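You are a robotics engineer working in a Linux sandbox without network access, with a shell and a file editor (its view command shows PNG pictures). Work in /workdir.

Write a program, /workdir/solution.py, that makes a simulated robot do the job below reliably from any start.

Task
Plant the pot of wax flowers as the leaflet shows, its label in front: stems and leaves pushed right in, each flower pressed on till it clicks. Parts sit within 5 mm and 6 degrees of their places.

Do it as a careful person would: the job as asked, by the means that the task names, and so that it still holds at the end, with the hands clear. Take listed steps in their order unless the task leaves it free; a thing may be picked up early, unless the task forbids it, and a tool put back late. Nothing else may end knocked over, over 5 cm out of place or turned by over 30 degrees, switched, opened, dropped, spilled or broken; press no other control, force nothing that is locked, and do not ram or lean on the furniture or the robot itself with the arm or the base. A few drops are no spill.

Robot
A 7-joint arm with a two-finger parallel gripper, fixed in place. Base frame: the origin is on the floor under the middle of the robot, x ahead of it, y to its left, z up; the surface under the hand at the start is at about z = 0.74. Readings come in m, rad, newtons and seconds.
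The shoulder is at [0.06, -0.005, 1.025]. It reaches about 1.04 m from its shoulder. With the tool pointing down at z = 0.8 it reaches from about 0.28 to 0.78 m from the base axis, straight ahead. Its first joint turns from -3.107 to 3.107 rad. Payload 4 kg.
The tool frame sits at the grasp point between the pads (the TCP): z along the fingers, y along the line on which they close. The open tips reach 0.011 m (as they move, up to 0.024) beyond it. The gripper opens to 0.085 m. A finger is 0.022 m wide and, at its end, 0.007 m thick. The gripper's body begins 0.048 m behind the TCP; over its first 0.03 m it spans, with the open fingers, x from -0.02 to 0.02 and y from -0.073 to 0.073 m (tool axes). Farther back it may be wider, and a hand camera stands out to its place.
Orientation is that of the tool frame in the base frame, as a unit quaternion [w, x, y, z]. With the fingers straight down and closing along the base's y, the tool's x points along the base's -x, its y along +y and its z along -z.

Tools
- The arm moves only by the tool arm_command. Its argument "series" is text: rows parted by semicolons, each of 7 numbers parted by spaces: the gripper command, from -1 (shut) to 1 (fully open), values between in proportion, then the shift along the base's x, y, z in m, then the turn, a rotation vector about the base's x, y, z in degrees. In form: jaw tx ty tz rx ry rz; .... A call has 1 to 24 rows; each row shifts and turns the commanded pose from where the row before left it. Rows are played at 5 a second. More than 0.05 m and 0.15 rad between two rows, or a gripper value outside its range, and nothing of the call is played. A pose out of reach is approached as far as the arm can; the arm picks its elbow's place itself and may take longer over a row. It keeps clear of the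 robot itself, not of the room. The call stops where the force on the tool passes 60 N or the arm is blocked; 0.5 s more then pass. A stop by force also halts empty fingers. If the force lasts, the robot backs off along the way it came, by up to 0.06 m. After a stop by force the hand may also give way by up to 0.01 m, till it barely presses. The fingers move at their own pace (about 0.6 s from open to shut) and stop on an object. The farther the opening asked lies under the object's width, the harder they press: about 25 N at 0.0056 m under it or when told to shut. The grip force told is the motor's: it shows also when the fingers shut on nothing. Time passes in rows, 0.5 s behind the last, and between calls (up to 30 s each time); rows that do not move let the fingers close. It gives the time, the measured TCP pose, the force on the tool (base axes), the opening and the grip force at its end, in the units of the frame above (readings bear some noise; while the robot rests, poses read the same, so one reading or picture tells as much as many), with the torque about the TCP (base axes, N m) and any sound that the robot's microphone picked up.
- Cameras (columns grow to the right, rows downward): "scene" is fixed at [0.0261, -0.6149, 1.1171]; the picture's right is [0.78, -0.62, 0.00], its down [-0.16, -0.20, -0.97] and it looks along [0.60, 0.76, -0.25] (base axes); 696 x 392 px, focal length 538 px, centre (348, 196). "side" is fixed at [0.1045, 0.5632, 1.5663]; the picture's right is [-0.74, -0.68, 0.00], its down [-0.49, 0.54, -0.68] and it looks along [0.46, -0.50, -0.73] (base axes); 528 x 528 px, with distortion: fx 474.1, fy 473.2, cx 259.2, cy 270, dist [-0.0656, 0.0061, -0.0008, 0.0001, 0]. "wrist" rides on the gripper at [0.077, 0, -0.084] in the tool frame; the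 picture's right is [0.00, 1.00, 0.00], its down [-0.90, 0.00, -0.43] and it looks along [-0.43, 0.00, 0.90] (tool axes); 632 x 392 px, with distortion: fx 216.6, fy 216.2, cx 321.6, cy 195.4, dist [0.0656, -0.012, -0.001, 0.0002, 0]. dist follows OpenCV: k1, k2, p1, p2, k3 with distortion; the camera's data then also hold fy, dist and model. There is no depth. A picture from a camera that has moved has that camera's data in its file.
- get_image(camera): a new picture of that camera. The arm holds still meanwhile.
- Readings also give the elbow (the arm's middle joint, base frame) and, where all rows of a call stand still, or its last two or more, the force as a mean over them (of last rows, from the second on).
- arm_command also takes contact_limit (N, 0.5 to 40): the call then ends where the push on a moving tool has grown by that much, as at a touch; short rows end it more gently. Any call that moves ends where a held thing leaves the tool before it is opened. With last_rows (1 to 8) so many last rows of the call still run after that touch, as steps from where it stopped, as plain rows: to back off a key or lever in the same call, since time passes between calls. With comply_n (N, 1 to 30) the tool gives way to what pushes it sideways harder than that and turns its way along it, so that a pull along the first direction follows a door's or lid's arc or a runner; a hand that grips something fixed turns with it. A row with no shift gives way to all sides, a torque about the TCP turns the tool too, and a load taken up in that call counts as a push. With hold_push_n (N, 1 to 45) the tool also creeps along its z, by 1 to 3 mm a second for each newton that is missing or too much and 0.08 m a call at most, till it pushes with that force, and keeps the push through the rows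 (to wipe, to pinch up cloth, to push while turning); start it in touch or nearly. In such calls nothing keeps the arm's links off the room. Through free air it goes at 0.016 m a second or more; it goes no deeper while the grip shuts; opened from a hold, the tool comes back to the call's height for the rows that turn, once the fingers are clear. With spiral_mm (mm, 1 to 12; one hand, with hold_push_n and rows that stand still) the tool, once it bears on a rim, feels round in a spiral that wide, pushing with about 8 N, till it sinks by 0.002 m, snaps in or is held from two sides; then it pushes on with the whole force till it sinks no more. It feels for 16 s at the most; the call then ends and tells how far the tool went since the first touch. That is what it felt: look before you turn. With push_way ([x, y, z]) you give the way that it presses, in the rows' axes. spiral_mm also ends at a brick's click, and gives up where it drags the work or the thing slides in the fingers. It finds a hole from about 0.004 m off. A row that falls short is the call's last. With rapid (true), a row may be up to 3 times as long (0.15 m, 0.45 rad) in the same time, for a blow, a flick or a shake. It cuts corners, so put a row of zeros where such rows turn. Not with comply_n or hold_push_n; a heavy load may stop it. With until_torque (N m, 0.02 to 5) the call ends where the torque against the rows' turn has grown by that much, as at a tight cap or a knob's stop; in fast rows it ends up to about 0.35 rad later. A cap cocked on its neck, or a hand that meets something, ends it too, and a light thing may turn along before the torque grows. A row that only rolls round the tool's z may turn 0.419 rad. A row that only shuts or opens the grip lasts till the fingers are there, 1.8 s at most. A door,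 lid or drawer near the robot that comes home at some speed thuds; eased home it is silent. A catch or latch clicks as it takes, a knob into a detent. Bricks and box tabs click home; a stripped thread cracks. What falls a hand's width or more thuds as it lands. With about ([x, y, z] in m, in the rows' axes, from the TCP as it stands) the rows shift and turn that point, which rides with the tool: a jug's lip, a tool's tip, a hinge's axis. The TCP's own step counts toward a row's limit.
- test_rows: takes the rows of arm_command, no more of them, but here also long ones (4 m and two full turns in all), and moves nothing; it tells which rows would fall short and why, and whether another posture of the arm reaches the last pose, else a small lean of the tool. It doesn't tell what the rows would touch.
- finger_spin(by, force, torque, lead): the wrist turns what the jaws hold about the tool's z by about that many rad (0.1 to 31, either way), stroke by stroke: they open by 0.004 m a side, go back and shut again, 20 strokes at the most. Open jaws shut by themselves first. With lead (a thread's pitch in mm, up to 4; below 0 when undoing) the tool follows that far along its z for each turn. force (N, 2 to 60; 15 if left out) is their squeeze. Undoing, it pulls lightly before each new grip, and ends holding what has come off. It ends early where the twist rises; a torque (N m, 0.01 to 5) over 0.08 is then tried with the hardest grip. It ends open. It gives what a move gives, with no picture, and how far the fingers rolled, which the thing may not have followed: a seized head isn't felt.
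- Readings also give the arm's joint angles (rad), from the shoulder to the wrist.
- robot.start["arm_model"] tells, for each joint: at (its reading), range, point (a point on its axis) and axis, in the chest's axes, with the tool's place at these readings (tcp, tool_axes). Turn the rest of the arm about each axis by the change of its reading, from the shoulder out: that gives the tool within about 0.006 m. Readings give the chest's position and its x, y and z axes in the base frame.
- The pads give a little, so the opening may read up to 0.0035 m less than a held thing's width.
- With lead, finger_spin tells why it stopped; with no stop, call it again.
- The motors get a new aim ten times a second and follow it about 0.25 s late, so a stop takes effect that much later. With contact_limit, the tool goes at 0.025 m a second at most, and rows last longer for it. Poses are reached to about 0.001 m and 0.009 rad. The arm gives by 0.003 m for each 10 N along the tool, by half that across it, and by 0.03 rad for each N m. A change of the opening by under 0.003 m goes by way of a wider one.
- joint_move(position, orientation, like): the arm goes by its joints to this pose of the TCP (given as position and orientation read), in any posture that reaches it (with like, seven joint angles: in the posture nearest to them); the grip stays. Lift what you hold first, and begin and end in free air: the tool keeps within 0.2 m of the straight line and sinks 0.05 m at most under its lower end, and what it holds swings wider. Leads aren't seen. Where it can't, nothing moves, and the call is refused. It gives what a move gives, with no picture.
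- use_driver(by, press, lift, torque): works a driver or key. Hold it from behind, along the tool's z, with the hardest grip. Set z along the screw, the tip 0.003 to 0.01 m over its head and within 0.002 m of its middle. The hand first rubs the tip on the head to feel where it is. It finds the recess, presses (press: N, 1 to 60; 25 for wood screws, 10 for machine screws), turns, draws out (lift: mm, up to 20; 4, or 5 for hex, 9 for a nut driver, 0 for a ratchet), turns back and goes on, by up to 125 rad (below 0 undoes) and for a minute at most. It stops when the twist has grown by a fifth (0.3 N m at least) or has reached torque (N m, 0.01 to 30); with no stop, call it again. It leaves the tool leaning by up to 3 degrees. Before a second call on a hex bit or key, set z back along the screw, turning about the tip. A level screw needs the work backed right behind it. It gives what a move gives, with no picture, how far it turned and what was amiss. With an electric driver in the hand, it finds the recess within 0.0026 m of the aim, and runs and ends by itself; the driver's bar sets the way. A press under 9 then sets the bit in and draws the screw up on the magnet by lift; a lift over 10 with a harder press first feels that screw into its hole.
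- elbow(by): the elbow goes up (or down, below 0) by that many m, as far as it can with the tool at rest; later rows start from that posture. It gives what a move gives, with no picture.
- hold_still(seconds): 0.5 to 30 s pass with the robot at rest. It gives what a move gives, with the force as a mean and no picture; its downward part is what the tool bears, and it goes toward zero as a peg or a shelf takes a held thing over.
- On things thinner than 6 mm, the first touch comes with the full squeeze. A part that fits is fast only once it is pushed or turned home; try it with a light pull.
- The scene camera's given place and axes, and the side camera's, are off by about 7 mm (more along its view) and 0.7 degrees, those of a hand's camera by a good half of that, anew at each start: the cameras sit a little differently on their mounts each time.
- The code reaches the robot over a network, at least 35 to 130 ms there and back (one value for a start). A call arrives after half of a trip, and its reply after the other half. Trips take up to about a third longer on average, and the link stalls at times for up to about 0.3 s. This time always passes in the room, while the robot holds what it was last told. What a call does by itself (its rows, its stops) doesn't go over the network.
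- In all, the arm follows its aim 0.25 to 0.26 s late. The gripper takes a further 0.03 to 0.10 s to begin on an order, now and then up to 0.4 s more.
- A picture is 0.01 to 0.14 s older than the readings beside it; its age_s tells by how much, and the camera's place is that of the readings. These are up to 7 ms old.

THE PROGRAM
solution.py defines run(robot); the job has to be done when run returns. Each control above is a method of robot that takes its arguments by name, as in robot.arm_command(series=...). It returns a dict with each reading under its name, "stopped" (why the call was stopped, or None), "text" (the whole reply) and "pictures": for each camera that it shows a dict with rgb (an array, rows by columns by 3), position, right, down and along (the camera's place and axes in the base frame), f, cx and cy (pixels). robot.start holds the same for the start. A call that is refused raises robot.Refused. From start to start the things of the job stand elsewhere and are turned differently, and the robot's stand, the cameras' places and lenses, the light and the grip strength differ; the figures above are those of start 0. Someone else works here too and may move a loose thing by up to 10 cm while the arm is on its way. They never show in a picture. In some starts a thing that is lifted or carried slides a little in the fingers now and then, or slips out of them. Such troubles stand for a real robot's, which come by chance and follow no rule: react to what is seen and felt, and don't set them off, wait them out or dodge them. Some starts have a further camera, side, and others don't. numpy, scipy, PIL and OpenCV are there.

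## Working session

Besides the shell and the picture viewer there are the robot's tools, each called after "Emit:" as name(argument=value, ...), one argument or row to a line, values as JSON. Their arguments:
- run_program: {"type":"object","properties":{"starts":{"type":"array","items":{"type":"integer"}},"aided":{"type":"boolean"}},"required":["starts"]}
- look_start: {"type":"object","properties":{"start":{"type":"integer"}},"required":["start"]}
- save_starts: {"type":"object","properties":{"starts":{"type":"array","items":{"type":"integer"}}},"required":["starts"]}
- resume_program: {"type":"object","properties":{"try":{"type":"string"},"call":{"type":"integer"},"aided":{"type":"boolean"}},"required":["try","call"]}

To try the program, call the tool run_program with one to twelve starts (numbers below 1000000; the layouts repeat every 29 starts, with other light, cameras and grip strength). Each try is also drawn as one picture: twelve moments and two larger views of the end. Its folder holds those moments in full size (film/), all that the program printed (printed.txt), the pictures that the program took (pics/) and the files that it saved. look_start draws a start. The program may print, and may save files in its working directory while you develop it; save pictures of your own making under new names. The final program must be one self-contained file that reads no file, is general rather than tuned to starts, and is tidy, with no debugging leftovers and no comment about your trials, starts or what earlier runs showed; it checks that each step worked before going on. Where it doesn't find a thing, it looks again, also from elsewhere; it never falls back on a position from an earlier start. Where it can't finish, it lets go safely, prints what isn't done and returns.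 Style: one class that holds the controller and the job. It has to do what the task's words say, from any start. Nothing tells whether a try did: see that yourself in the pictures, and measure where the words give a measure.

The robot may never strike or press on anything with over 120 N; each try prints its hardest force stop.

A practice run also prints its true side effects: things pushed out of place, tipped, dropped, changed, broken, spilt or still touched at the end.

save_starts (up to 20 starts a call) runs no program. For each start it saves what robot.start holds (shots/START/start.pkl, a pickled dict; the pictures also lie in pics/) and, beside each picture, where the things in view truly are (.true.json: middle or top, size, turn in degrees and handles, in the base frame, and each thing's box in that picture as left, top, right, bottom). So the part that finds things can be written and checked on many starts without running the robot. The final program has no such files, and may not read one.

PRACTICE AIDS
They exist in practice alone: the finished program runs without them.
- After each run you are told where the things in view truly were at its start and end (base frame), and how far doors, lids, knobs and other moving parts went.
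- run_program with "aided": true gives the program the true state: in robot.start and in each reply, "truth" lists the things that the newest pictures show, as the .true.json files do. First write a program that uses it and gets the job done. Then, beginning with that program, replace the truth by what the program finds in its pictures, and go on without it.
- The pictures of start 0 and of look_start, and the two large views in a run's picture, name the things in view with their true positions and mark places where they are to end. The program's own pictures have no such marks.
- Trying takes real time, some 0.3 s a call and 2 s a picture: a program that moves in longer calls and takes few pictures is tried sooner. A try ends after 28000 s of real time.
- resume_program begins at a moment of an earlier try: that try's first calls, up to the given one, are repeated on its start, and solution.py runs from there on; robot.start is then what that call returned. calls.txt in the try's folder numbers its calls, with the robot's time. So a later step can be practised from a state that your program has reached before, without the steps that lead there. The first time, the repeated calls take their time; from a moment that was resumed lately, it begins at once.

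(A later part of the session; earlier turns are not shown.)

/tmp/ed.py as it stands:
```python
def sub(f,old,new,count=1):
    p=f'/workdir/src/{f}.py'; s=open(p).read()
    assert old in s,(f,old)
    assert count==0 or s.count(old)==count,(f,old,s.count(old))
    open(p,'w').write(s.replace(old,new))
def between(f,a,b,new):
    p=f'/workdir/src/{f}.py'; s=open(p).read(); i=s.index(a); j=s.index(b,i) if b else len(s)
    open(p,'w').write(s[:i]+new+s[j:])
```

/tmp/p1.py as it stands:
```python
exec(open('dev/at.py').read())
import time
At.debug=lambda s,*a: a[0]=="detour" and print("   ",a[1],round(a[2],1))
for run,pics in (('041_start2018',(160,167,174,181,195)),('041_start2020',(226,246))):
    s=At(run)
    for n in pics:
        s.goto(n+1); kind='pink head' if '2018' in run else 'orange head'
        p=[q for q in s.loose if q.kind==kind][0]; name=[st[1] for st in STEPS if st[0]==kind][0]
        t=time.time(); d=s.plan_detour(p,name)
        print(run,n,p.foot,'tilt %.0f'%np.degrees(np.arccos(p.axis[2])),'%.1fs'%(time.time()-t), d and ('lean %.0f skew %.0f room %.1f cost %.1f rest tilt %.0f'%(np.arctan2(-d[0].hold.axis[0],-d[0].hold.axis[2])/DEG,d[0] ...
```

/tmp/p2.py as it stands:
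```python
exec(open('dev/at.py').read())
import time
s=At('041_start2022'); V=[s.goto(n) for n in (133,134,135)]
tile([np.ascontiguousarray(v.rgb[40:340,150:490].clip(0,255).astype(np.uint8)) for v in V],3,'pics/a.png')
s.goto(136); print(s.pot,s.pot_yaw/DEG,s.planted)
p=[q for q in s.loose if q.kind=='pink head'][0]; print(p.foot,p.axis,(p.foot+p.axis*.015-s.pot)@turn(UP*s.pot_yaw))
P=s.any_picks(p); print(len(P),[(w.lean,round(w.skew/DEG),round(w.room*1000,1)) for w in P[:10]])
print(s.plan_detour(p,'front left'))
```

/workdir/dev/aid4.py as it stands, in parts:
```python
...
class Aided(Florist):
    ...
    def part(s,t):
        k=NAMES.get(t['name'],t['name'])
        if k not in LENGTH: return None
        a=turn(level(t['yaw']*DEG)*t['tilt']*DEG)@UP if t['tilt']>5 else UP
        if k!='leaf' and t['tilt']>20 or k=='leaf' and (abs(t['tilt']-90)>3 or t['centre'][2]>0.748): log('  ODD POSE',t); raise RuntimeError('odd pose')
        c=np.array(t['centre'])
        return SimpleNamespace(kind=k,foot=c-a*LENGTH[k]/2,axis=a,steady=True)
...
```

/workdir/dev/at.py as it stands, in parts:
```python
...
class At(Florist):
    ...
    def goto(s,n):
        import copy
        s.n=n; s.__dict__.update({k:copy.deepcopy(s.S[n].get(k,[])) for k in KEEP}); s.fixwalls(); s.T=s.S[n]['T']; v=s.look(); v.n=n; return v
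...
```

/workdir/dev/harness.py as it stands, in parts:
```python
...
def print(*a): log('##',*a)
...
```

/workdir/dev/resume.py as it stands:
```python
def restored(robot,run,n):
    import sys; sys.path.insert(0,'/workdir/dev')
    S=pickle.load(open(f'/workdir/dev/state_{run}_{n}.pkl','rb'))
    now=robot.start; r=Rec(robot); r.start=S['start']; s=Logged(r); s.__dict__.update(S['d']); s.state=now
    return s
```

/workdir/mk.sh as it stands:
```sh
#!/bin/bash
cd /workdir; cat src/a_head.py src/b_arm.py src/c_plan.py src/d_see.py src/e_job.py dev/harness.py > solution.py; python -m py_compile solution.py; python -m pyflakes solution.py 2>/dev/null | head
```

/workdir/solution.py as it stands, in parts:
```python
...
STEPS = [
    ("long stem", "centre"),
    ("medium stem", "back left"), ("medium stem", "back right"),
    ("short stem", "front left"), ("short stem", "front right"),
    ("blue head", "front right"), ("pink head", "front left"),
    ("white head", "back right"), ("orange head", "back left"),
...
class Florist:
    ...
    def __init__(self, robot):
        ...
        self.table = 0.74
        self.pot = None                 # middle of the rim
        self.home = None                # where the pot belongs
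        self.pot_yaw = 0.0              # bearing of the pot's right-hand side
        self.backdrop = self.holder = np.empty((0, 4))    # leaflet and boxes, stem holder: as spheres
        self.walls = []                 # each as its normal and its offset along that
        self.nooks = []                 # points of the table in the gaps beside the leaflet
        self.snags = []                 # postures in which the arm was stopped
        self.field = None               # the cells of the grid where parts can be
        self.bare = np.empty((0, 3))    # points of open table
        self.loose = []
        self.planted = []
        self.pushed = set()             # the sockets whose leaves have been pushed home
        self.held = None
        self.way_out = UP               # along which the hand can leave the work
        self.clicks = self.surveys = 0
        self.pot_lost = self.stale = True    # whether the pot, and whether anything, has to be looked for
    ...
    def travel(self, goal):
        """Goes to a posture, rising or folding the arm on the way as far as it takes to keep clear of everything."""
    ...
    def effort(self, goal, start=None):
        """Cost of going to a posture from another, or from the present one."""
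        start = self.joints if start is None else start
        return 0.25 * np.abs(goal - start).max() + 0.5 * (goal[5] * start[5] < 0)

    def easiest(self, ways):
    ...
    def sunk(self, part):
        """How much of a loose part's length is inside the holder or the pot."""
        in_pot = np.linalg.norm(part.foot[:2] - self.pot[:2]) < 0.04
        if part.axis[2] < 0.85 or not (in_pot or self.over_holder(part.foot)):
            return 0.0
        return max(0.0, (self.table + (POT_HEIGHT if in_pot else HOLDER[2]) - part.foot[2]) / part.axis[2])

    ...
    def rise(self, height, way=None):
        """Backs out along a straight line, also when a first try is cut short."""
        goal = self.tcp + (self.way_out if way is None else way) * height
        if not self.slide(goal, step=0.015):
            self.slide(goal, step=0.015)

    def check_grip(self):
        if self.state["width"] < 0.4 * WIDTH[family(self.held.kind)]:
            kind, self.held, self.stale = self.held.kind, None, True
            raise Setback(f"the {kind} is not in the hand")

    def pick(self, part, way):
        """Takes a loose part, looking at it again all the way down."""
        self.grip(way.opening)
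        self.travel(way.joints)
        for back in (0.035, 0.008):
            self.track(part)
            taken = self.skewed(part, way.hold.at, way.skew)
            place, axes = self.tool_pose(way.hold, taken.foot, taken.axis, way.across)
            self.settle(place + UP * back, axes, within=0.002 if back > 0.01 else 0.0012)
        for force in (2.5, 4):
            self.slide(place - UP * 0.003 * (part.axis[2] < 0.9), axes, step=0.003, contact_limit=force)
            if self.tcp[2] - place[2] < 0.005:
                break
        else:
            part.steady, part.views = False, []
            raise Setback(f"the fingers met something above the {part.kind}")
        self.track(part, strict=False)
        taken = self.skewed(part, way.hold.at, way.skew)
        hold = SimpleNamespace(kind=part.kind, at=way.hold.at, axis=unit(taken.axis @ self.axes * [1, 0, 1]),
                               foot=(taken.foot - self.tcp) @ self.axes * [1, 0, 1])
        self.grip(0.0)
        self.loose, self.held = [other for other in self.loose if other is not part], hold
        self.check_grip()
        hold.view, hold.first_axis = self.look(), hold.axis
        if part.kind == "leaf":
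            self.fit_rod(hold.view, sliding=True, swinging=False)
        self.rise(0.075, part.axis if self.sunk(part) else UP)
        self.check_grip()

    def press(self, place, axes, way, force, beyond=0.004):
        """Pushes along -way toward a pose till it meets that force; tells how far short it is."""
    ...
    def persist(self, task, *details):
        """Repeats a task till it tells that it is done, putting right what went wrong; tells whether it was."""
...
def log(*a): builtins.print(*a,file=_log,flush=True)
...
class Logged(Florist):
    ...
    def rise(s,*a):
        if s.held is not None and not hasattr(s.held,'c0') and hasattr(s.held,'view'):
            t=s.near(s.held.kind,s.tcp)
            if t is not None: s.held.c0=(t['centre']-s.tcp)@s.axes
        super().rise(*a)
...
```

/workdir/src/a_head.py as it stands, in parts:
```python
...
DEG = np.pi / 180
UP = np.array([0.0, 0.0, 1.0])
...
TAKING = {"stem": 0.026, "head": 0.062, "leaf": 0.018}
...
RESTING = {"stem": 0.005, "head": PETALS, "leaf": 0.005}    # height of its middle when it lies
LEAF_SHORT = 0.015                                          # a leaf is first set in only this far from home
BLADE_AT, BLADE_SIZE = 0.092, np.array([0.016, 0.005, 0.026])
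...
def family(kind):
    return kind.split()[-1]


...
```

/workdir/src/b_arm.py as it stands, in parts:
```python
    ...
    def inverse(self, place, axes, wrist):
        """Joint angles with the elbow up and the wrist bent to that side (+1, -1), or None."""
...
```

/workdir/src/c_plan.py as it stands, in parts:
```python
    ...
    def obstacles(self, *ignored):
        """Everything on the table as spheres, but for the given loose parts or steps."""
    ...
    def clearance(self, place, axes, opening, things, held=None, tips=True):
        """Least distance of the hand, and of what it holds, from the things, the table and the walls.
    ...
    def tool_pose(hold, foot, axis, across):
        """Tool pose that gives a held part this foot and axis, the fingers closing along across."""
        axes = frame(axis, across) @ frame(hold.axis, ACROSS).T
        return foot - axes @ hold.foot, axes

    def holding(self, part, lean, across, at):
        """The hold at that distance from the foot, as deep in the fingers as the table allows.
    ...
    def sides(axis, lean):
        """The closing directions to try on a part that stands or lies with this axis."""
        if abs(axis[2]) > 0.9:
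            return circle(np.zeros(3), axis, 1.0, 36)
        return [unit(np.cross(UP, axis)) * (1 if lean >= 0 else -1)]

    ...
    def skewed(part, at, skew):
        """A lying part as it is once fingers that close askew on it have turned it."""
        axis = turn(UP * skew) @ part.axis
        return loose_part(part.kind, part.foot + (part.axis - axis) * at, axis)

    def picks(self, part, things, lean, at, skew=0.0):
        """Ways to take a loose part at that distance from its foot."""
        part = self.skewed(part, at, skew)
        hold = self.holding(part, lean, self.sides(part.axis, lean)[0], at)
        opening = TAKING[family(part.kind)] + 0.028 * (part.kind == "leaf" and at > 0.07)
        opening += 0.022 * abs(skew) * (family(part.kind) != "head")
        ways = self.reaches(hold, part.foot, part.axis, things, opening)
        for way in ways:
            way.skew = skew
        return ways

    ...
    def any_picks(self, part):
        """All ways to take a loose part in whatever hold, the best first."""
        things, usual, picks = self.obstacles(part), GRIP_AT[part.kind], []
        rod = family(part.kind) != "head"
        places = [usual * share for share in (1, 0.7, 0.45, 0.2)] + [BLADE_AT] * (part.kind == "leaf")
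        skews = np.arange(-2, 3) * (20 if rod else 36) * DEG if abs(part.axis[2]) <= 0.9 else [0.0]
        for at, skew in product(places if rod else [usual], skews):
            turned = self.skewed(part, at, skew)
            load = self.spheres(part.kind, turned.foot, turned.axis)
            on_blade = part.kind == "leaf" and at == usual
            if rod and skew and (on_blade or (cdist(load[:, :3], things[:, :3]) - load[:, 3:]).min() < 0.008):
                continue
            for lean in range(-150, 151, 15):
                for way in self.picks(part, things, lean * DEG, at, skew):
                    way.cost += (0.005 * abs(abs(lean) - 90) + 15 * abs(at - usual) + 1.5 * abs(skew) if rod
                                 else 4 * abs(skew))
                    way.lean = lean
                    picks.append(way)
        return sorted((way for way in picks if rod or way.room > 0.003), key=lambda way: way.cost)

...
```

View /workdir/pics/a.png

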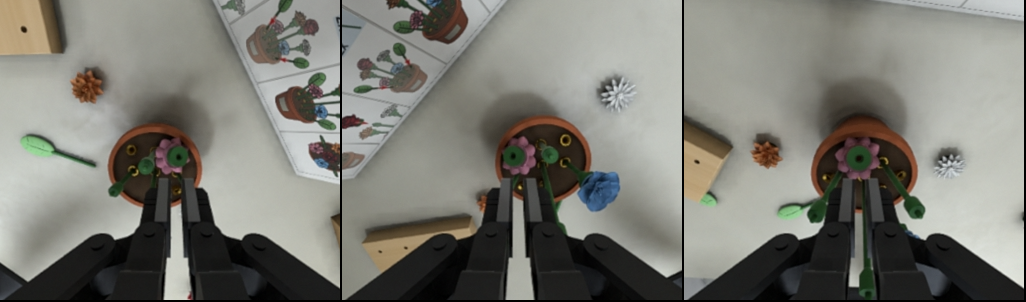

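```bash
cd /workdir && cat > /tmp/e5.py <<'E'
exec(open('/tmp/ed.py').read())
sub('c_plan','''        opening = TAKING[family(part.kind)] + 0.028 * (part.kind == "leaf" and at > 0.07)
''','''        opening = TAKING[family(part.kind)] + 0.028 * (part.kind == "leaf" and at > 0.07) - 0.026 * (at == BASE_AT)
''')
sub('c_plan','product(places if rod else [usual], skews)','product(places if rod else [usual, BASE_AT], skews)')
sub('c_plan','''            for lean in range(-150, 151, 15):
''','''            for lean in (-180, -165, -150, 150, 165, 180) if at == BASE_AT else range(-150, 151, 15):
''')
sub('a_head','''LEAF_SHORT = ''','''BASE_AT = -0.003                                            # a head gripped here is held by its base, in the fingertips
LEAF_SHORT = ''')
E
python /tmp/e5.py && python /tmp/p2.py; python /tmp/p1.py
```

```text
[0.6088 0.0593 0.8127] -80.0259117312561 [('long stem', 'centre'), ('medium stem', 'back left'), ('medium stem', 'back right'), ('short stem', 'front left'), ('short stem', 'front right'), ('blue head', 'front right')]
[0.6514 0.0704 0.8354] [-0.5667 -0.0365 -0.8231] [-0.0045  0.0354  0.0104]
0 []
None
    75 7.9
    130 17.5
041_start2018 160 [0.3817 0.1073 0.7685] tilt 167 0.8s ('lean 120 skew 0 room 11.3 cost 0.8 rest tilt 75', array([0.526 , 0.2858, 0.7586]))
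    75 7.9
    130 16.2
041_start2018 167 [0.5018 0.2622 0.7689] tilt 170 1.6s ('lean 120 skew 0 room 14.5 cost 0.3 rest tilt 75', array([0.526 , 0.2858, 0.7586]))
    55 5.2
    75 5.6
    130 15.6
041_start2018 174 [0.5759 0.2475 0.7669] tilt 143 0.4s ('lean 90 skew 0 room 13.1 cost 0.5 rest tilt 55', array([0.5364, 0.2852, 0.7539]))
    75 9.5
    130 17.6
041_start2018 181 [0.5004 0.2614 0.7686] tilt 169 1.5s ('lean 120 skew 0 room 4.5 cost 2.4 rest tilt 75', array([0.526 , 0.2858, 0.7586]))
    55 7.4
    75 6.9
    130 15.5
041_start2018 195 [0.5693 0.2348 0.7667] tilt 143 0.4s ('lean 105 skew 0 room 7.6 cost 1.5 rest tilt 75', array([0.5458, 0.2805, 0.7586]))
    130 18.4
041_start2020 226 [0.5103 0.0173 0.7668] tilt 135 0.3s ('lean 150 skew 36 room 14.6 cost 2.8 rest tilt 130', array([ 0.6214, -0.0669,  0.7721]))
    130 18.3
041_start2020 246 [0.5095 0.0188 0.7655] tilt 129 0.3s ('lean 150 skew 36 room 24.4 cost 2.9 rest tilt 130', array([ 0.6063, -0.082 ,  0.7721]))
```

```bash
cd /workdir && cat > /tmp/p3.py <<'E'
exec(open('dev/at.py').read())
s=At('041_start2022'); s.goto(136)
p=[q for q in s.loose if q.kind=='pink head'][0]; things=s.obstacles(p)
for at,op,leans in ((BASE_AT,0.036,(-180,-165,-150,-135,135,150,165,180)),(0.004,0.036,(-120,-105,-90,90,105,120)),(0.019,0.055,(-180,-150,-120,-90,90,120,150,180))):
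  for lean in leans:
    out=[]
    for skew in (-36,0,36):
        q=s.skewed(p,at,skew*DEG); ac=s.sides(q.axis,lean)[0]; h=s.holding(q,lean*DEG,ac,at); pl,ax=s.tool_pose(h,q.foot,q.axis,ac)
        out.append((np.round([1000*s.clearance(pl+UP*b,ax,op,things,tips=False) for b in (0,.025,.05,.075)]).astype(int).tolist(),np.round([1000*s.clearance(pl-ax[:,2]*b,ax,op,things,tips=False) for b in (.025,.05,.075)]).astype(int).tolist(),[s.inverse(pl,ax,w) is not None for w in (1,-1)].count(True)))
    print(at,lean,ax[:,2].round(2),out)
E
python /tmp/p3.py
```

```text
-0.003 -180 [-0.44 -0.36 -0.82] [([-6, -6, -2, 10], [-3, -1, 9], 0), ([2, 1, -5, 8], [12, 19, 29], 0), ([-3, -6, -6, 3], [2, 7, 18], 0)]
-0.003 -165 [-0.26 -0.21 -0.94] [([-6, -6, -1, 9], [-6, -2, 7], 2), ([-2, -2, -3, 7], [4, 8, 19], 0), ([-6, -6, -6, 4], [-6, -5, 7], 2)]
-0.003 -150 [-0.06 -0.05 -1.  ] [([-6, -6, -1, 9], [-6, -2, 8], 1), ([-6, -6, -2, 5], [-6, 0, 8], 0), ([-6, -6, -6, 5], [-6, -6, 5], 1)]
-0.003 -135 [ 0.14  0.12 -0.98] [([-6, -6, -3, 5], [-6, -6, -3], 2), ([-6, -6, -3, 5], [-6, -6, 2], 0), ([-6, -6, -6, 6], [-6, -6, 2], 2)]
-0.003 135 [ 0.14  0.12 -0.98] [([-6, -6, -3, 5], [-6, -6, -3], 2), ([-6, -6, -3, 5], [-6, -6, 2], 1), ([-6, -6, -6, 6], [-6, -6, 2], 2)]
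-0.003 150 [-0.06 -0.05 -1.  ] [([-6, -6, -1, 9], [-6, -2, 8], 1), ([-6, -6, -2, 5], [-6, 0, 8], 1), ([-6, -6, -6, 5], [-6, -6, 5], 1)]
-0.003 165 [-0.26 -0.21 -0.94] [([-6, -6, -1, 9], [-6, -2, 7], 2), ([-2, -2, -3, 7], [4, 8, 19], 1), ([-6, -6, -6, 4], [-6, -5, 7], 2)]
-0.003 180 [-0.44 -0.36 -0.82] [([-6, -6, -2, 10], [-3, -1, 9], 0), ([2, 1, -5, 8], [12, 19, 29], 0), ([-3, -6, -6, 3], [2, 7, 18], 0)]
0.004 -120 [ 0.33  0.27 -0.9 ] [([-6, -6, -6, -6], [-6, -6, -6], 2), ([-6, -6, -6, 0], [-6, -6, 1], 1), ([-6, -6, -6, -1], [-6, -6, -6], 2)]
0.004 -105 [ 0.5   0.41 -0.76] [([-6, -6, -6, -6], [-6, -3, 1], 2), ([-6, -6, -6, -3], [-6, -5, -4], 1), ([-6, -6, -6, -6], [-6, -4, -2], 2)]
0.004 -90 [ 0.63  0.53 -0.57] [([-6, -6, -6, -6], [-6, 0, 1], 2), ([-6, -6, -6, -6], [-6, -6, -6], 0), ([-6, -6, -6, -6], [-6, -6, -6], 2)]
0.004 90 [ 0.63  0.53 -0.57] [([-6, -6, -6, -6], [-6, 0, 1], 2), ([-6, -6, -6, -6], [-6, -6, -6], 1), ([-6, -6, -6, -6], [-6, -6, -6], 2)]
0.004 105 [ 0.5   0.41 -0.76] [([-6, -6, -6, -6], [-6, -3, 1], 2), ([-6, -6, -6, -3], [-6, -5, -4], 1), ([-6, -6, -6, -6], [-6, -4, -2], 2)]
0.004 120 [ 0.33  0.27 -0.9 ] [([-6, -6, -6, -6], [-6, -6, -6], 2), ([-6, -6, -6, 0], [-6, -6, 1], 1), ([-6, -6, -6, -1], [-6, -6, -6], 2)]
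0.019 -180 [-0.44 -0.36 -0.82] [([-6, -6, -6, 2], [-6, -3, -1], 0), ([-4, -6, -6, -6], [3, 13, 19], 0), ([-4, -6, -4, -2], [-1, 5, 10], 0)]
0.019 -150 [-0.06 -0.05 -1.  ] [([-6, -5, -2, -2], [-6, 1, 2], 1), ([-6, -6, -6, -6], [-6, -6, -6], 0), ([-6, -6, -3, -2], [-6, -4, -4], 1)]
0.019 -120 [ 0.33  0.27 -0.9 ] [([-6, -6, -6, -6], [-6, -4, -1], 2), ([-6, -6, -6, -6], [-6, -6, -2], 2), ([-6, -6, -6, -3], [-6, -6, -6], 2)]
0.019 -90 [ 0.63  0.53 -0.57] [([-6, -6, -5, -6], [-5, -3, -3], 2), ([-6, -6, -6, -6], [-6, -6, -6], 0), ([-6, -6, -6, -3], [-6, -3, 4], 2)]
0.019 90 [ 0.63  0.53 -0.57] [([-6, -6, -5, -6], [-5, -3, -3], 2), ([-6, -6, -6, -6], [-6, -6, -6], 1), ([-6, -6, -6, -3], [-6, -3, 4], 2)]
0.019 120 [ 0.33  0.27 -0.9 ] [([-6, -6, -6, -6], [-6, -4, -1], 2), ([-6, -6, -6, -6], [-6, -6, -2], 2), ([-6, -6, -6, -3], [-6, -6, -6], 2)]
0.019 150 [-0.06 -0.05 -1.  ] [([-6, -5, -2, -2], [-6, 1, 2], 1), ([-6, -6, -6, -6], [-6, -6, -6], 1), ([-6, -6, -3, -2], [-6, -4, -4], 1)]
0.019 180 [-0.44 -0.36 -0.82] [([-6, -6, -6, 2], [-6, -3, -1], 0), ([-4, -6, -6, -6], [3, 13, 19], 0), ([-4, -6, -4, -2], [-1, 5, 10], 0)]
```

```bash
cd /workdir && ls -t dev | head -20; tail -25 runs/039_start1019/solution.py; head -5 runs/041_start2020/calls.txt; sed -n '648,656p' runs/041_start2020/calls.txt | cut -c1-120; sed -n '450,458p' runs/041_start2018/calls.txt | cut -c1-120
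```

```text
sm2.sh
clumsy.py
heads.py
rp.py
final_037.py
at.py
sm.sh
state_029_start16_96.pkl
mkstate.py
resume.py
harness.py
lf.sh
shape.py
data.py
close.py
tp.py
off.py
aid4.py
aid3.py
col0.py
        if s.held is not None and not hasattr(s.held,'c0') and hasattr(s.held,'view'):
            t=s.near(s.held.kind,s.tcp)
            if t is not None: s.held.c0=(t['centre']-s.tcp)@s.axes
        super().rise(*a)
    def pick(s,part,w):
        log(part.kind,s.at(),'lean %.0f'%(np.arctan2(-w.hold.axis[0],-w.hold.axis[2])/DEG),'at %.3f skew %.0f room %.1f cost %.1f'%(w.hold.at,w.skew/DEG,w.room*1000,w.cost)); super().pick(part,w)
    def set_down(s,r): log('  set down',r.foot.round(3),r.axis.round(2),s.at()); super().set_down(r)
    def move_pot(s,a,sh): log('move pot %.0f'%(a/DEG),mm(sh),s.at()); super().move_pot(a,sh)
    def hover(s,name):
        w=super().hover(name); log('  fit',name,'room %.1f cost %.1f'%(w.room*1000,w.cost)); return w
    def press(s,p,R,a,F,*q,**k):
        e0=s.tcp-p+(s.axes-R)@s.held.foot; r=super().press(p,R,a,F,*q,**k); e=s.tcp-p+(s.axes-R)@s.held.foot; f=frame(a,R[:,1]); log('  press',F,mm(e0@f),mm(e@f),s.state['ft_force'],bool(s.state['stopped'])); return r

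def run(robot):
    s=Logged(Rec(robot))
    try: s.work(); log('END',s.at())
    except Exception: log(traceback.format_exc()); builtins.print('CRASH')

def run(robot):
    now=robot.start; r=Rec(robot); r.start=pickle.load(open('/workdir/shots/1019/start.pkl','rb')); s=Logged(r); s.state=now
    s.planted=STEPS[:10]; s.pot=s.home=np.array([0.603,-0.09,0.8133]); s.pot_yaw=-96*DEG; s.pot_lost=False
    try:
        for st in STEPS[10:]: log(s.persist(s.carry_out,*st))
        log('END',s.at())
    except Exception: log(traceback.format_exc()); builtins.print('CRASH')
1 1.2 s arm_command
2 9.1 s joint_move
3 9.2 s get_image
4 11.7 s joint_move
5 11.8 s get_image
648 1047.3 s get_image
649 1050.2 s joint_move
650 1051.2 s arm_command
651 1052.4 s arm_command
652 1053.3 s joint_move
653 1054.9 s arm_command
654 1055.9 s arm_command
655 1058.5 s joint_move
656 1061.1 s joint_move
450 655.5 s get_image
451 657.6 s joint_move
452 658.6 s arm_command
453 659.8 s arm_command
454 661.0 s joint_move
455 662.0 s arm_command
456 664.7 s joint_move
457 667.4 s joint_move
458 667.4 s get_image
```

```bash
cd /workdir && cat dev/resume.py dev/mkstate.py
```

```text
def restored(robot,run,n):
    import sys; sys.path.insert(0,'/workdir/dev')
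    S=pickle.load(open(f'/workdir/dev/state_{run}_{n}.pkl','rb'))
    now=robot.start; r=Rec(robot); r.start=S['start']; s=Logged(r); s.__dict__.update(S['d']); s.state=now
    return s
exec(open('dev/at.py').read())
run,n=sys.argv[1],int(sys.argv[2]); s=At(run); h=s.S[n]['held']
v=s.goto(h.seen) if h is not None and h.seen else None
s.goto(n)
if v: s.held.view=v
pickle.dump({'start':replies(run)[0][2],'d':{k:getattr(s,k) for k in KEEP}},open(f'dev/state_{run}_{n}.pkl','wb')); print(s.S[n]['call'])
```

```bash
cd /workdir && python dev/mkstate.py 041_start2020 208 && python dev/mkstate.py 041_start2018 142 && cat > dev/resume2.py <<'E'

def run(robot):
    key=min(CASES,key=lambda t:abs(t-robot.start['time_s'])); s=restored(robot,*CASES[key][:2]); s.stale=True
    try:
        for st in STEPS:
            if st not in s.planted:
                log(s.persist(s.carry_out,*st))
                if st[0]==CASES[key][2]: break
        log('END',s.at())
    except Exception: log(traceback.format_exc()); builtins.print('CRASH')
E
./mk.sh; cat dev/resume.py dev/resume2.py >> solution.py; echo "CASES={1061:('041_start2020',208,'orange head'),667:('041_start2018',142,'pink head')}" >> solution.py; python -m pyflakes solution.py
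```

```text
657
458
python3.13: No module named pyflakes
```

Emit:
resume_program(
  try="041_start2020",
  call=656,
  aided=true,
)

```text
start 2020: the program ran to its end; ended at 1529 s after 290 calls; force stops 0; side effects: none; picture: runs/042_start2020/film.png
truly, at the start (base frame, m): clay flower pot middle [0.608, 0.069, 0.777], turned 87.0 degrees; short stem middle [0.558, 0.265, 0.789], turned -71.0 degrees; short stem middle [0.574, 0.217, 0.789], turned -71.0 degrees; medium stem middle [0.604, 0.306, 0.806], turned -71.0 degrees; medium stem middle [0.619, 0.259, 0.806], turned -71.0 degrees; long stem middle [0.589, 0.355, 0.824], turned -71.0 degrees; leaf pick middle [0.73, 0.169, 0.745], turned 20.0 degrees; leaf pick middle [0.408, 0.148, 0.745], turned 23.0 degrees; pink peony head middle [0.66, -0.199, 0.755], turned 170.0 degrees; blue blossom head middle [0.473, -0.069, 0.752], turned 31.0 degrees; orange succulent head middle [0.386, -0.056, 0.755], turned 4.0 degrees; white daisy head middle [0.578, -0.055, 0.75], turned 9.0 degrees; red rose head middle [0.612, -0.279, 0.759], turned 114.0 degrees; stem holder middle [0.585, 0.274, 0.756], turned -71.0 degrees
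truly, at the end (base frame, m): clay flower pot middle [0.574, 0.104, 0.777], turned -79.0 degrees; short stem middle [0.556, 0.078, 0.824], turned -154.0 degrees; short stem middle [0.548, 0.122, 0.824], turned -51.0 degrees; medium stem middle [0.605, 0.084, 0.841], turned 140.0 degrees; medium stem middle [0.595, 0.135, 0.841], turned -83.0 degrees; long stem middle [0.572, 0.106, 0.86], turned -173.0 degrees; leaf pick middle [0.729, 0.169, 0.745], turned 19.0 degrees; leaf pick middle [0.408, 0.148, 0.745], turned 23.0 degrees; pink peony head middle [0.536, 0.13, 0.875], turned -148.0 degrees; blue blossom head middle [0.55, 0.066, 0.872], turned 10.0 degrees; orange succulent head middle [0.606, 0.151, 0.908], turned -84.0 degrees; white daisy head middle [0.62, 0.074, 0.903], turned 28.0 degrees; red rose head middle [0.612, -0.279, 0.759], turned 114.0 degrees; stem holder middle [0.585, 0.274, 0.756], turned -71.0 degrees; flower pot leaflet middle [0.869, 0.06, 0.873], turned -90.0 degrees
```

Emit:
resume_program(
  try="041_start2018",
  call=457,
  aided=true,
)

```text
start 2018: the program ran to its end; ended at 853 s after 121 calls; force stops 0; side effects: none; picture: runs/043_start2018/film.png
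truly, at the start (base frame, m): clay flower pot middle [0.628, 0.125, 0.777], turned -70.0 degrees; short stem middle [0.539, 0.439, 0.789], turned -110.0 degrees; short stem middle [0.521, 0.392, 0.789], turned -110.0 degrees; medium stem middle [0.6, 0.443, 0.806], turned -110.0 degrees; medium stem middle [0.582, 0.396, 0.806], turned -110.0 degrees; long stem middle [0.619, 0.49, 0.824], turned -110.0 degrees; leaf pick middle [0.708, 0.31, 0.745], turned -174.0 degrees; leaf pick middle [0.447, 0.144, 0.745], turned 172.0 degrees; pink peony head middle [0.472, -0.065, 0.755], turned -76.0 degrees; blue blossom head middle [0.719, -0.016, 0.752], turned 59.0 degrees; orange succulent head middle [0.438, -0.246, 0.755], turned -22.0 degrees; white daisy head middle [0.547, -0.116, 0.75], turned 9.0 degrees; red rose head middle [0.783, -0.091, 0.759], turned 149.0 degrees
truly, at the end (base frame, m): clay flower pot middle [0.63, 0.127, 0.777], turned -74.0 degrees; short stem middle [0.614, 0.098, 0.824], turned 148.0 degrees; short stem middle [0.601, 0.142, 0.824], turned -141.0 degrees; medium stem middle [0.662, 0.109, 0.841], turned -4.0 degrees; medium stem middle [0.647, 0.159, 0.841], turned -153.0 degrees; long stem middle [0.63, 0.125, 0.86], turned -108.0 degrees; leaf pick middle [0.708, 0.31, 0.745], turned -174.0 degrees; leaf pick middle [0.45, 0.185, 0.745], turned -29.0 degrees; pink peony head middle [0.589, 0.149, 0.875], turned -83.0 degrees; blue blossom head middle [0.609, 0.086, 0.872], turned 18.0 degrees; orange succulent head middle [0.438, -0.246, 0.755], turned -22.0 degrees; white daisy head middle [0.547, -0.116, 0.75], turned 9.0 degrees; red rose head middle [0.783, -0.091, 0.759], turned 149.0 degrees; flower pot leaflet middle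 [0.866, 0.226, 0.873], turned -90.0 degrees; stem holder middle [0.565, 0.429, 0.756], turned -110.0 degrees
```

```bash
cd /workdir && cut -c1-140 runs/042_start2020/log.txt | grep -v "^    pot\|drift\|inhand"; echo; cut -c1-140 runs/043_start2018/log.txt | grep -v "^    pot\|drift\|inhand"
```

```text
    leaflet 0.80
    holder 0.76
 found 4 True t1094 c27 p12 12 views
    leaf True [0.711 0.226 0.745] [0.6 1.1 0.0] tilt 90/90 yaw -1
    leaf True [0.385 0.203 0.745] [0.1 1.0 0.0] tilt 90/90 yaw -0
    orange head False [0.52  0.021 0.74 ] !![-0.2 1.2 0.0] tilt 0/136 yaw 98
    red head False [ 0.613 -0.278  0.74 ] [1.0 1.1 0.5] tilt 0/0
  pot fit [-0.0 0.5 -1.1] 0.3 [0.88 0.69 0.73 0.82] [3.8 3.1 7.0 3.3 0.3 -3.3] t1118 c38 p16
  inspected orange head False [0.5 -0.1 1.0] tilt 135/136 yaw 113 0.91 3 t1142 c50 p19
orange head t1142 c50 p19 lean 150 at -0.003 skew 36 room 14.6 cost 2.8
    tracked [-0.9 -0.0 2.0] tilt 136/136 yaw 114 0.91 moved 3.1 t1152 c55 p20
    tracked [-1.4 0.2 2.6] tilt 138/136 yaw 116 0.92 moved 3.7 t1153 c57 p21
## Setback: the fingers met something above the orange head.
   t1157 c60 p21
  inspected orange head False [-0.1 -0.1 1.0] tilt 135/136 yaw 112 0.88 3 t1182 c75 p24
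orange head t1182 c75 p24 lean 150 at -0.003 skew 36 room 15.1 cost 2.8
    tracked [-0.0 0.3 1.8] tilt 136/136 yaw 114 0.88 moved 2.9 t1192 c80 p25
    tracked [-1.4 0.8 3.0] tilt 136/136 yaw 115 0.94 moved 4.1 t1193 c82 p26
## Setback: the fingers met something above the orange head.
   t1196 c85 p26
  inspected orange head False !![1.0 -1.1 1.6] tilt 127/136 yaw 100 0.90 3 t1222 c101 p29
orange head t1222 c101 p29 lean 150 at -0.003 skew 36 room 28.5 cost 2.8
    tracked [0.0 -1.2 1.3] tilt 128/136 yaw 99 0.78 moved 2.9 t1232 c106 p30
    tracked [-1.9 0.0 3.1] tilt 134/136 yaw 114 0.86 moved 4.9 t1234 c108 p31
## Setback: the fingers met something above the orange head.
   t1237 c111 p31
  inspected orange head False [0.5 -0.1 1.0] tilt 136/136 yaw 111 0.90 3 t1264 c127 p34
orange head t1264 c127 p34 lean 150 at -0.003 skew 36 room 14.9 cost 2.8
    tracked [-0.5 -0.4 1.6] tilt 136/136 yaw 115 0.85 moved 2.6 t1273 c132 p35
    tracked [-1.9 -0.1 3.4] tilt 135/136 yaw 109 0.95 moved 4.5 t1275 c134 p36
## Setback: the fingers met something above the orange head.
   t1278 c137 p36
  inspected orange head False [0.3 0.2 1.0] tilt 135/136 yaw 112 0.88 3 t1304 c153 p39
orange head t1304 c153 p39 lean 150 at -0.003 skew 36 room 15.5 cost 2.7
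    tracked [-0.7 0.2 2.2] tilt 136/136 yaw 113 0.90 moved 3.1 t1314 c158 p40
    tracked [-1.9 0.3 3.2] tilt 136/136 yaw 113 0.94 moved 4.1 t1315 c160 p41
## Setback: the fingers met something above the orange head.
   t1319 c163 p41
  inspected orange head False !![1.0 -2.0 2.2] tilt 127/136 yaw 100 0.87 3 t1344 c179 p44
orange head t1344 c179 p44 lean 150 at -0.003 skew 36 room 30.4 cost 2.7
    tracked !![0.6 -1.2 0.5] tilt 127/136 yaw 98 0.79 moved 3.0 t1354 c184 p45
    tracked [-1.3 -0.1 2.4] tilt 134/136 yaw 113 0.88 moved 5.6 t1356 c186 p46
    tracked [0.1 -1.6 -0.4] tilt 137/139 yaw 102 0.78 moved 1.0 t1360 c191 p47
  set down [ 0.606 -0.082  0.772] [-0.76  0.11 -0.64] t1363 c194 p48
  press 2 [0.2 -1.6 19.8] [-0.7 -0.2 -2.0] [-0.3, -0.2, 0.2] True
  inspected orange head False [-0.6 0.3 -0.2] tilt 135/136 yaw 118 0.89 3 t1399 c213 p51
orange head t1399 c213 p51 lean 75 at 0.019 skew 0 room 15.6 cost 1.1
    tracked [-1.2 -0.6 -0.3] tilt 134/136 yaw 116 0.86 moved 0.8 t1411 c218 p52
    tracked [-1.5 -0.5 0.1] tilt 135/136 yaw 115 0.93 moved 1.2 t1412 c220 p53
    tracked [-1.8 -0.3 0.8] tilt 136/136 yaw 115 0.96 moved 1.8 t1415 c223 p54
  set down [ 0.609 -0.088  0.75 ] [0.07 0.49 0.87] t1418 c226 p55
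  press 2 [-0.7 0.9 19.2] [0.4 0.4 -3.0] [0.2, 0.9, 0.4] True
  inspected orange head True [-0.2 0.5 0.0] tilt 0/0 0.85 3 t1474 c253 p58
    verify medium stem 0.94 top off [3.3 -0.0 0.1] err [-0.4 0.6 -1.0] tilt 16/16 t1498 c262 p60
orange head t1498 c262 p60 lean 0 at 0.019 skew 0 room 52.0 cost 0.0
    tracked [-0.4 0.1 0.0] tilt 0/0 0.93 moved 0.1 t1505 c267 p61
    tracked [-0.7 0.3 -0.0] tilt 0/0 0.93 moved 0.2 t1507 c269 p62
    tracked [-0.6 0.5 -0.0] tilt 0/0 0.89 moved 0.3 t1509 c272 p63
  fit back left room 24.4 cost 0.0
    stem top medium stem 0.94 top off [-3.1 -1.8 0.0] err [0.2 0.7 1.2] tilt 16/16 t1521 c282 p67
   t1526 c286 p67 ['heard: snap']
  press 4 [-0.3 -0.3 11.6] [0.1 -0.6 1.9] [-1.0, -0.3, 0.5] True
    verify orange head 0.79 top off [4.5 0.4 1.2] err [-0.8 0.8 -0.3] tilt 16/16 t1529 c290 p68
True
END t1529 c290 p68

    leaflet 0.86
    holder 0.83
 found 6 True t697 c27 p12 12 views
    leaf True [0.715 0.251 0.745] [0.9 -0.0 0.0] tilt 90/90 yaw -0
    leaf True [0.479 0.236 0.745] [0.4 -0.1 0.0] tilt 90/90 yaw -0
    pink head False [0.387 0.105 0.74 ] !![1.9 -1.0 1.0] tilt 0/170 yaw -89
    orange head False [ 0.438 -0.245  0.74 ] [0.5 0.8 0.0] tilt 0/0
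    red head False [ 0.784 -0.091  0.74 ] [1.1 0.1 0.5] tilt 0/0
    white head False [ 0.547 -0.118  0.74 ] [0.4 -1.8 0.0] tilt 0/0
  pot fit [-0.4 -0.7 -0.5] 1.6 [0.85 0.76 0.81 0.85] [2.1 -4.9 2.0 5.6 -1.9 2.0] t723 c40 p16
  inspected pink head False [-0.2 0.0 -0.1] tilt 169/170 yaw -112 0.94 3 t744 c50 p19
pink head t744 c50 p19 lean 120 at 0.019 skew 0 room 12.0 cost 0.6
    tracked [-1.6 0.6 1.5] tilt 171/170 yaw -106 0.93 moved 2.3 t761 c58 p20
    tracked [-2.5 0.0 2.7] tilt 173/170 yaw -104 0.89 moved 3.6 t762 c60 p21
    tracked [-2.0 0.2 2.6] tilt 173/170 yaw -95 0.85 moved 3.2 t764 c63 p22
  set down [0.526 0.286 0.759] [ 0.48 -0.84  0.26] t767 c66 p23
  refused joint_move it found no way there; nothing moved
  press 2 [-0.2 0.1 20.2] [0.4 -0.6 0.2] [0.4, 0.6, 1.5] True
  inspected pink head True [0.3 -0.9 0.0] tilt 0/0 0.88 3 t808 c90 p26
    verify short stem 0.87 top off [1.6 -0.1 0.3] err [-1.1 0.7 -0.1] tilt 15/15 t827 c98 p28
pink head t827 c98 p28 lean 0 at 0.019 skew 0 room 18.0 cost 0.0
    tracked [0.4 0.1 0.0] tilt 0/0 0.95 moved 0.7 t835 c102 p29
    tracked [0.5 0.4 0.0] tilt 0/0 0.96 moved 0.8 t836 c104 p30
    tracked [0.4 0.5 0.0] tilt 0/0 0.92 moved 0.8 t838 c107 p31
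  fit front left room 16.7 cost 0.1
    stem top short stem 0.90 top off [-1.7 0.8 -0.1] err [1.5 0.3 0.5] tilt 15/15 t847 c115 p35
   t849 c117 p35 ['heard: snap']
  press 4 [-0.6 0.2 11.3] [-0.1 -0.9 1.6] [0.3, -0.2, 0.1] True
    verify pink head 0.95 top off [2.3 0.4 1.0] err [-1.3 1.7 -0.4] tilt 15/16 t853 c121 p36
True
END t853 c121 p36
```

```bash
cd /workdir && cat > /tmp/e6.py <<'E'
exec(open('/tmp/ed.py').read())
sub('c_plan',''' - 0.026 * (at == BASE_AT)''','')
sub('c_plan','product(places if rod else [usual, BASE_AT], skews)','product(places if rod else [usual], skews)')
sub('c_plan','''(-180, -165, -150, 150, 165, 180) if at == BASE_AT else ''','')
between('a_head','BASE_AT = ','LEAF_SHORT = ','')
sub('c_plan','''        return 0.25 * np.abs(goal - start).max() + 0.5 * (goal[5] * start[5] < 0)
''','''        tried = sum(np.abs(goal - fumble).max() < 0.15 for fumble in self.fumbles)
        return 0.25 * np.abs(goal - start).max() + 0.5 * (goal[5] * start[5] < 0) + 2 * tried
''')
sub('c_plan','"""Cost of going to a posture from another, or from the present one."""','"""Cost of going to a posture from another, or from the present one; more for one that has failed."""')
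sub('a_head','''        self.field = None  ''','''        self.fumbles = []               # postures from which a part could not be taken
        self.field = None  ''')
sub('e_job','''        self.travel(way.joints)
        for back in (0.035, 0.008):
''','''        self.travel(way.joints)
        self.fumbles.append(way.joints)
        for back in (0.035, 0.008):
''')
sub('e_job','''        self.rise(0.075, part.axis if self.sunk(part) else UP)
        self.check_grip()
''','''        self.rise(0.075, part.axis if self.sunk(part) else UP)
        self.check_grip()
        self.fumbles.pop()
''')
E
python /tmp/e6.py; ./mk.sh; cat dev/resume.py dev/resume2.py >> solution.py; echo "CASES={1061:('041_start2020',208,'orange head'),667:('041_start2018',142,'pink head')}" >> solution.py
```

```text
(no output)
```

Emit:
resume_program(
  try="041_start2020",
  call=656,
  aided=true,
)

```text
start 2020: the program ran to its end; ended at 1318 s after 159 calls; force stops 0; side effects: none; picture: runs/044_start2020/film.png
truly, at the start (base frame, m): clay flower pot middle [0.608, 0.069, 0.777], turned 87.0 degrees; short stem middle [0.558, 0.265, 0.789], turned -71.0 degrees; short stem middle [0.574, 0.217, 0.789], turned -71.0 degrees; medium stem middle [0.604, 0.306, 0.806], turned -71.0 degrees; medium stem middle [0.619, 0.259, 0.806], turned -71.0 degrees; long stem middle [0.589, 0.355, 0.824], turned -71.0 degrees; leaf pick middle [0.73, 0.169, 0.745], turned 20.0 degrees; leaf pick middle [0.408, 0.148, 0.745], turned 23.0 degrees; pink peony head middle [0.66, -0.199, 0.755], turned 170.0 degrees; blue blossom head middle [0.473, -0.069, 0.752], turned 31.0 degrees; orange succulent head middle [0.386, -0.056, 0.755], turned 4.0 degrees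; white daisy head middle [0.578, -0.055, 0.75], turned 9.0 degrees; red rose head middle [0.612, -0.279, 0.759], turned 114.0 degrees; stem holder middle [0.585, 0.274, 0.756], turned -71.0 degrees
truly, at the end (base frame, m): clay flower pot middle [0.574, 0.104, 0.777], turned -79.0 degrees; short stem middle [0.556, 0.078, 0.824], turned -154.0 degrees; short stem middle [0.548, 0.122, 0.824], turned -51.0 degrees; medium stem middle [0.605, 0.084, 0.841], turned 140.0 degrees; medium stem middle [0.594, 0.135, 0.841], turned -82.0 degrees; long stem middle [0.572, 0.106, 0.86], turned -173.0 degrees; leaf pick middle [0.729, 0.169, 0.745], turned 19.0 degrees; leaf pick middle [0.408, 0.148, 0.745], turned 23.0 degrees; pink peony head middle [0.536, 0.13, 0.875], turned -148.0 degrees; blue blossom head middle [0.55, 0.066, 0.872], turned 10.0 degrees; orange succulent head middle [0.605, 0.151, 0.908], turned -83.0 degrees; white daisy head middle [0.62, 0.074, 0.903], turned 28.0 degrees; red rose head middle [0.612, -0.279, 0.759], turned 114.0 degrees; stem holder middle [0.585, 0.274, 0.756], turned -71.0 degrees; flower pot leaflet middle [0.869, 0.06, 0.873], turned -90.0 degrees
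```

```bash
cd /workdir && cut -c1-140 runs/044_start2020/log.txt | grep -v "^    pot\|drift\|inhand"
```

```text
    leaflet 0.80
    holder 0.76
 found 4 True t1094 c27 p12 12 views
    leaf True [0.711 0.226 0.745] [0.6 1.2 0.0] tilt 90/90 yaw -0
    leaf True [0.385 0.203 0.745] [-0.0 1.0 0.0] tilt 90/90 yaw -0
    orange head False [0.52  0.021 0.74 ] !![-0.1 1.3 0.0] tilt 0/136 yaw 98
    red head False [ 0.613 -0.278  0.74 ] [1.0 1.2 0.5] tilt 0/0
  pot fit [-0.0 0.5 -1.0] 0.1 [0.82 0.67 0.68 0.82] [3.8 3.1 7.0 3.4 0.3 -3.5] t1117 c38 p16
  inspected orange head False [1.1 -0.6 1.5] tilt 132/136 yaw 107 0.89 3 t1141 c51 p19
orange head t1141 c51 p19 lean 150 at 0.019 skew 36 room 7.8 cost 4.3
    tracked [-1.1 -0.9 2.4] tilt 129/136 yaw 107 0.93 moved 3.6 t1152 c57 p20
    tracked [-2.0 -0.4 3.1] tilt 133/136 yaw 106 0.92 moved 3.9 t1153 c59 p21
    tracked [-2.0 -0.1 1.7] tilt 137/136 yaw 108 0.91 moved 2.5 t1156 c62 p22
  set down [ 0.606 -0.082  0.772] [-0.76  0.11 -0.64] t1160 c65 p23
  press 2 [0.7 0.6 19.0] [-0.6 -0.3 -2.7] [-0.7, 0.4, -0.7] True
  inspected orange head False [-0.1 0.6 -0.4] tilt 133/136 yaw 112 0.82 3 t1198 c85 p26
orange head t1198 c85 p26 lean -90 at 0.019 skew 0 room 7.8 cost 1.5
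    tracked [0.2 0.2 2.6] tilt 130/136 yaw 114 0.92 moved 2.5 t1212 c91 p27
    tracked [-0.6 0.2 1.3] tilt 131/136 yaw 115 0.95 moved 1.7 t1214 c93 p28
    tracked [-0.6 0.6 -0.4] tilt 134/136 yaw 113 0.92 moved 1.1 t1217 c96 p29
  set down [ 0.609 -0.088  0.75 ] [0.07 0.49 0.87] t1220 c99 p30
  press 2 [0.3 -0.2 19.0] [0.2 -0.0 -3.2] [0.3, -0.2, 0.6] True
  inspected orange head True [-0.4 0.6 0.0] tilt 0/0 0.86 3 t1264 c122 p33
    verify medium stem 0.91 top off [3.3 0.0 0.4] err [-0.4 0.5 -0.6] tilt 16/16 t1287 c131 p35
orange head t1287 c131 p35 lean 0 at 0.019 skew 0 room 52.0 cost 0.0
    tracked [-0.1 0.7 0.0] tilt 0/0 0.94 moved 0.7 t1294 c136 p36
    tracked [-0.9 0.6 -0.0] tilt 0/0 0.94 moved 0.4 t1296 c138 p37
    tracked [-0.6 0.6 -0.0] tilt 0/0 0.87 moved 0.3 t1300 c143 p38
  fit back left room 23.3 cost 0.0
    stem top medium stem 0.93 top off [-3.1 -1.7 -0.1] err [0.1 0.7 0.9] tilt 16/16 t1312 c153 p42
   t1315 c155 p42 ['heard: snap']
  press 4 [-0.3 0.3 10.3] [-0.6 0.1 1.5] [1.0, 0.3, 0.3] True
    verify orange head 0.81 top off [4.8 1.0 1.2] err [0.1 0.5 0.1] tilt 16/16 t1318 c159 p43
True
END t1318 c159 p43
```

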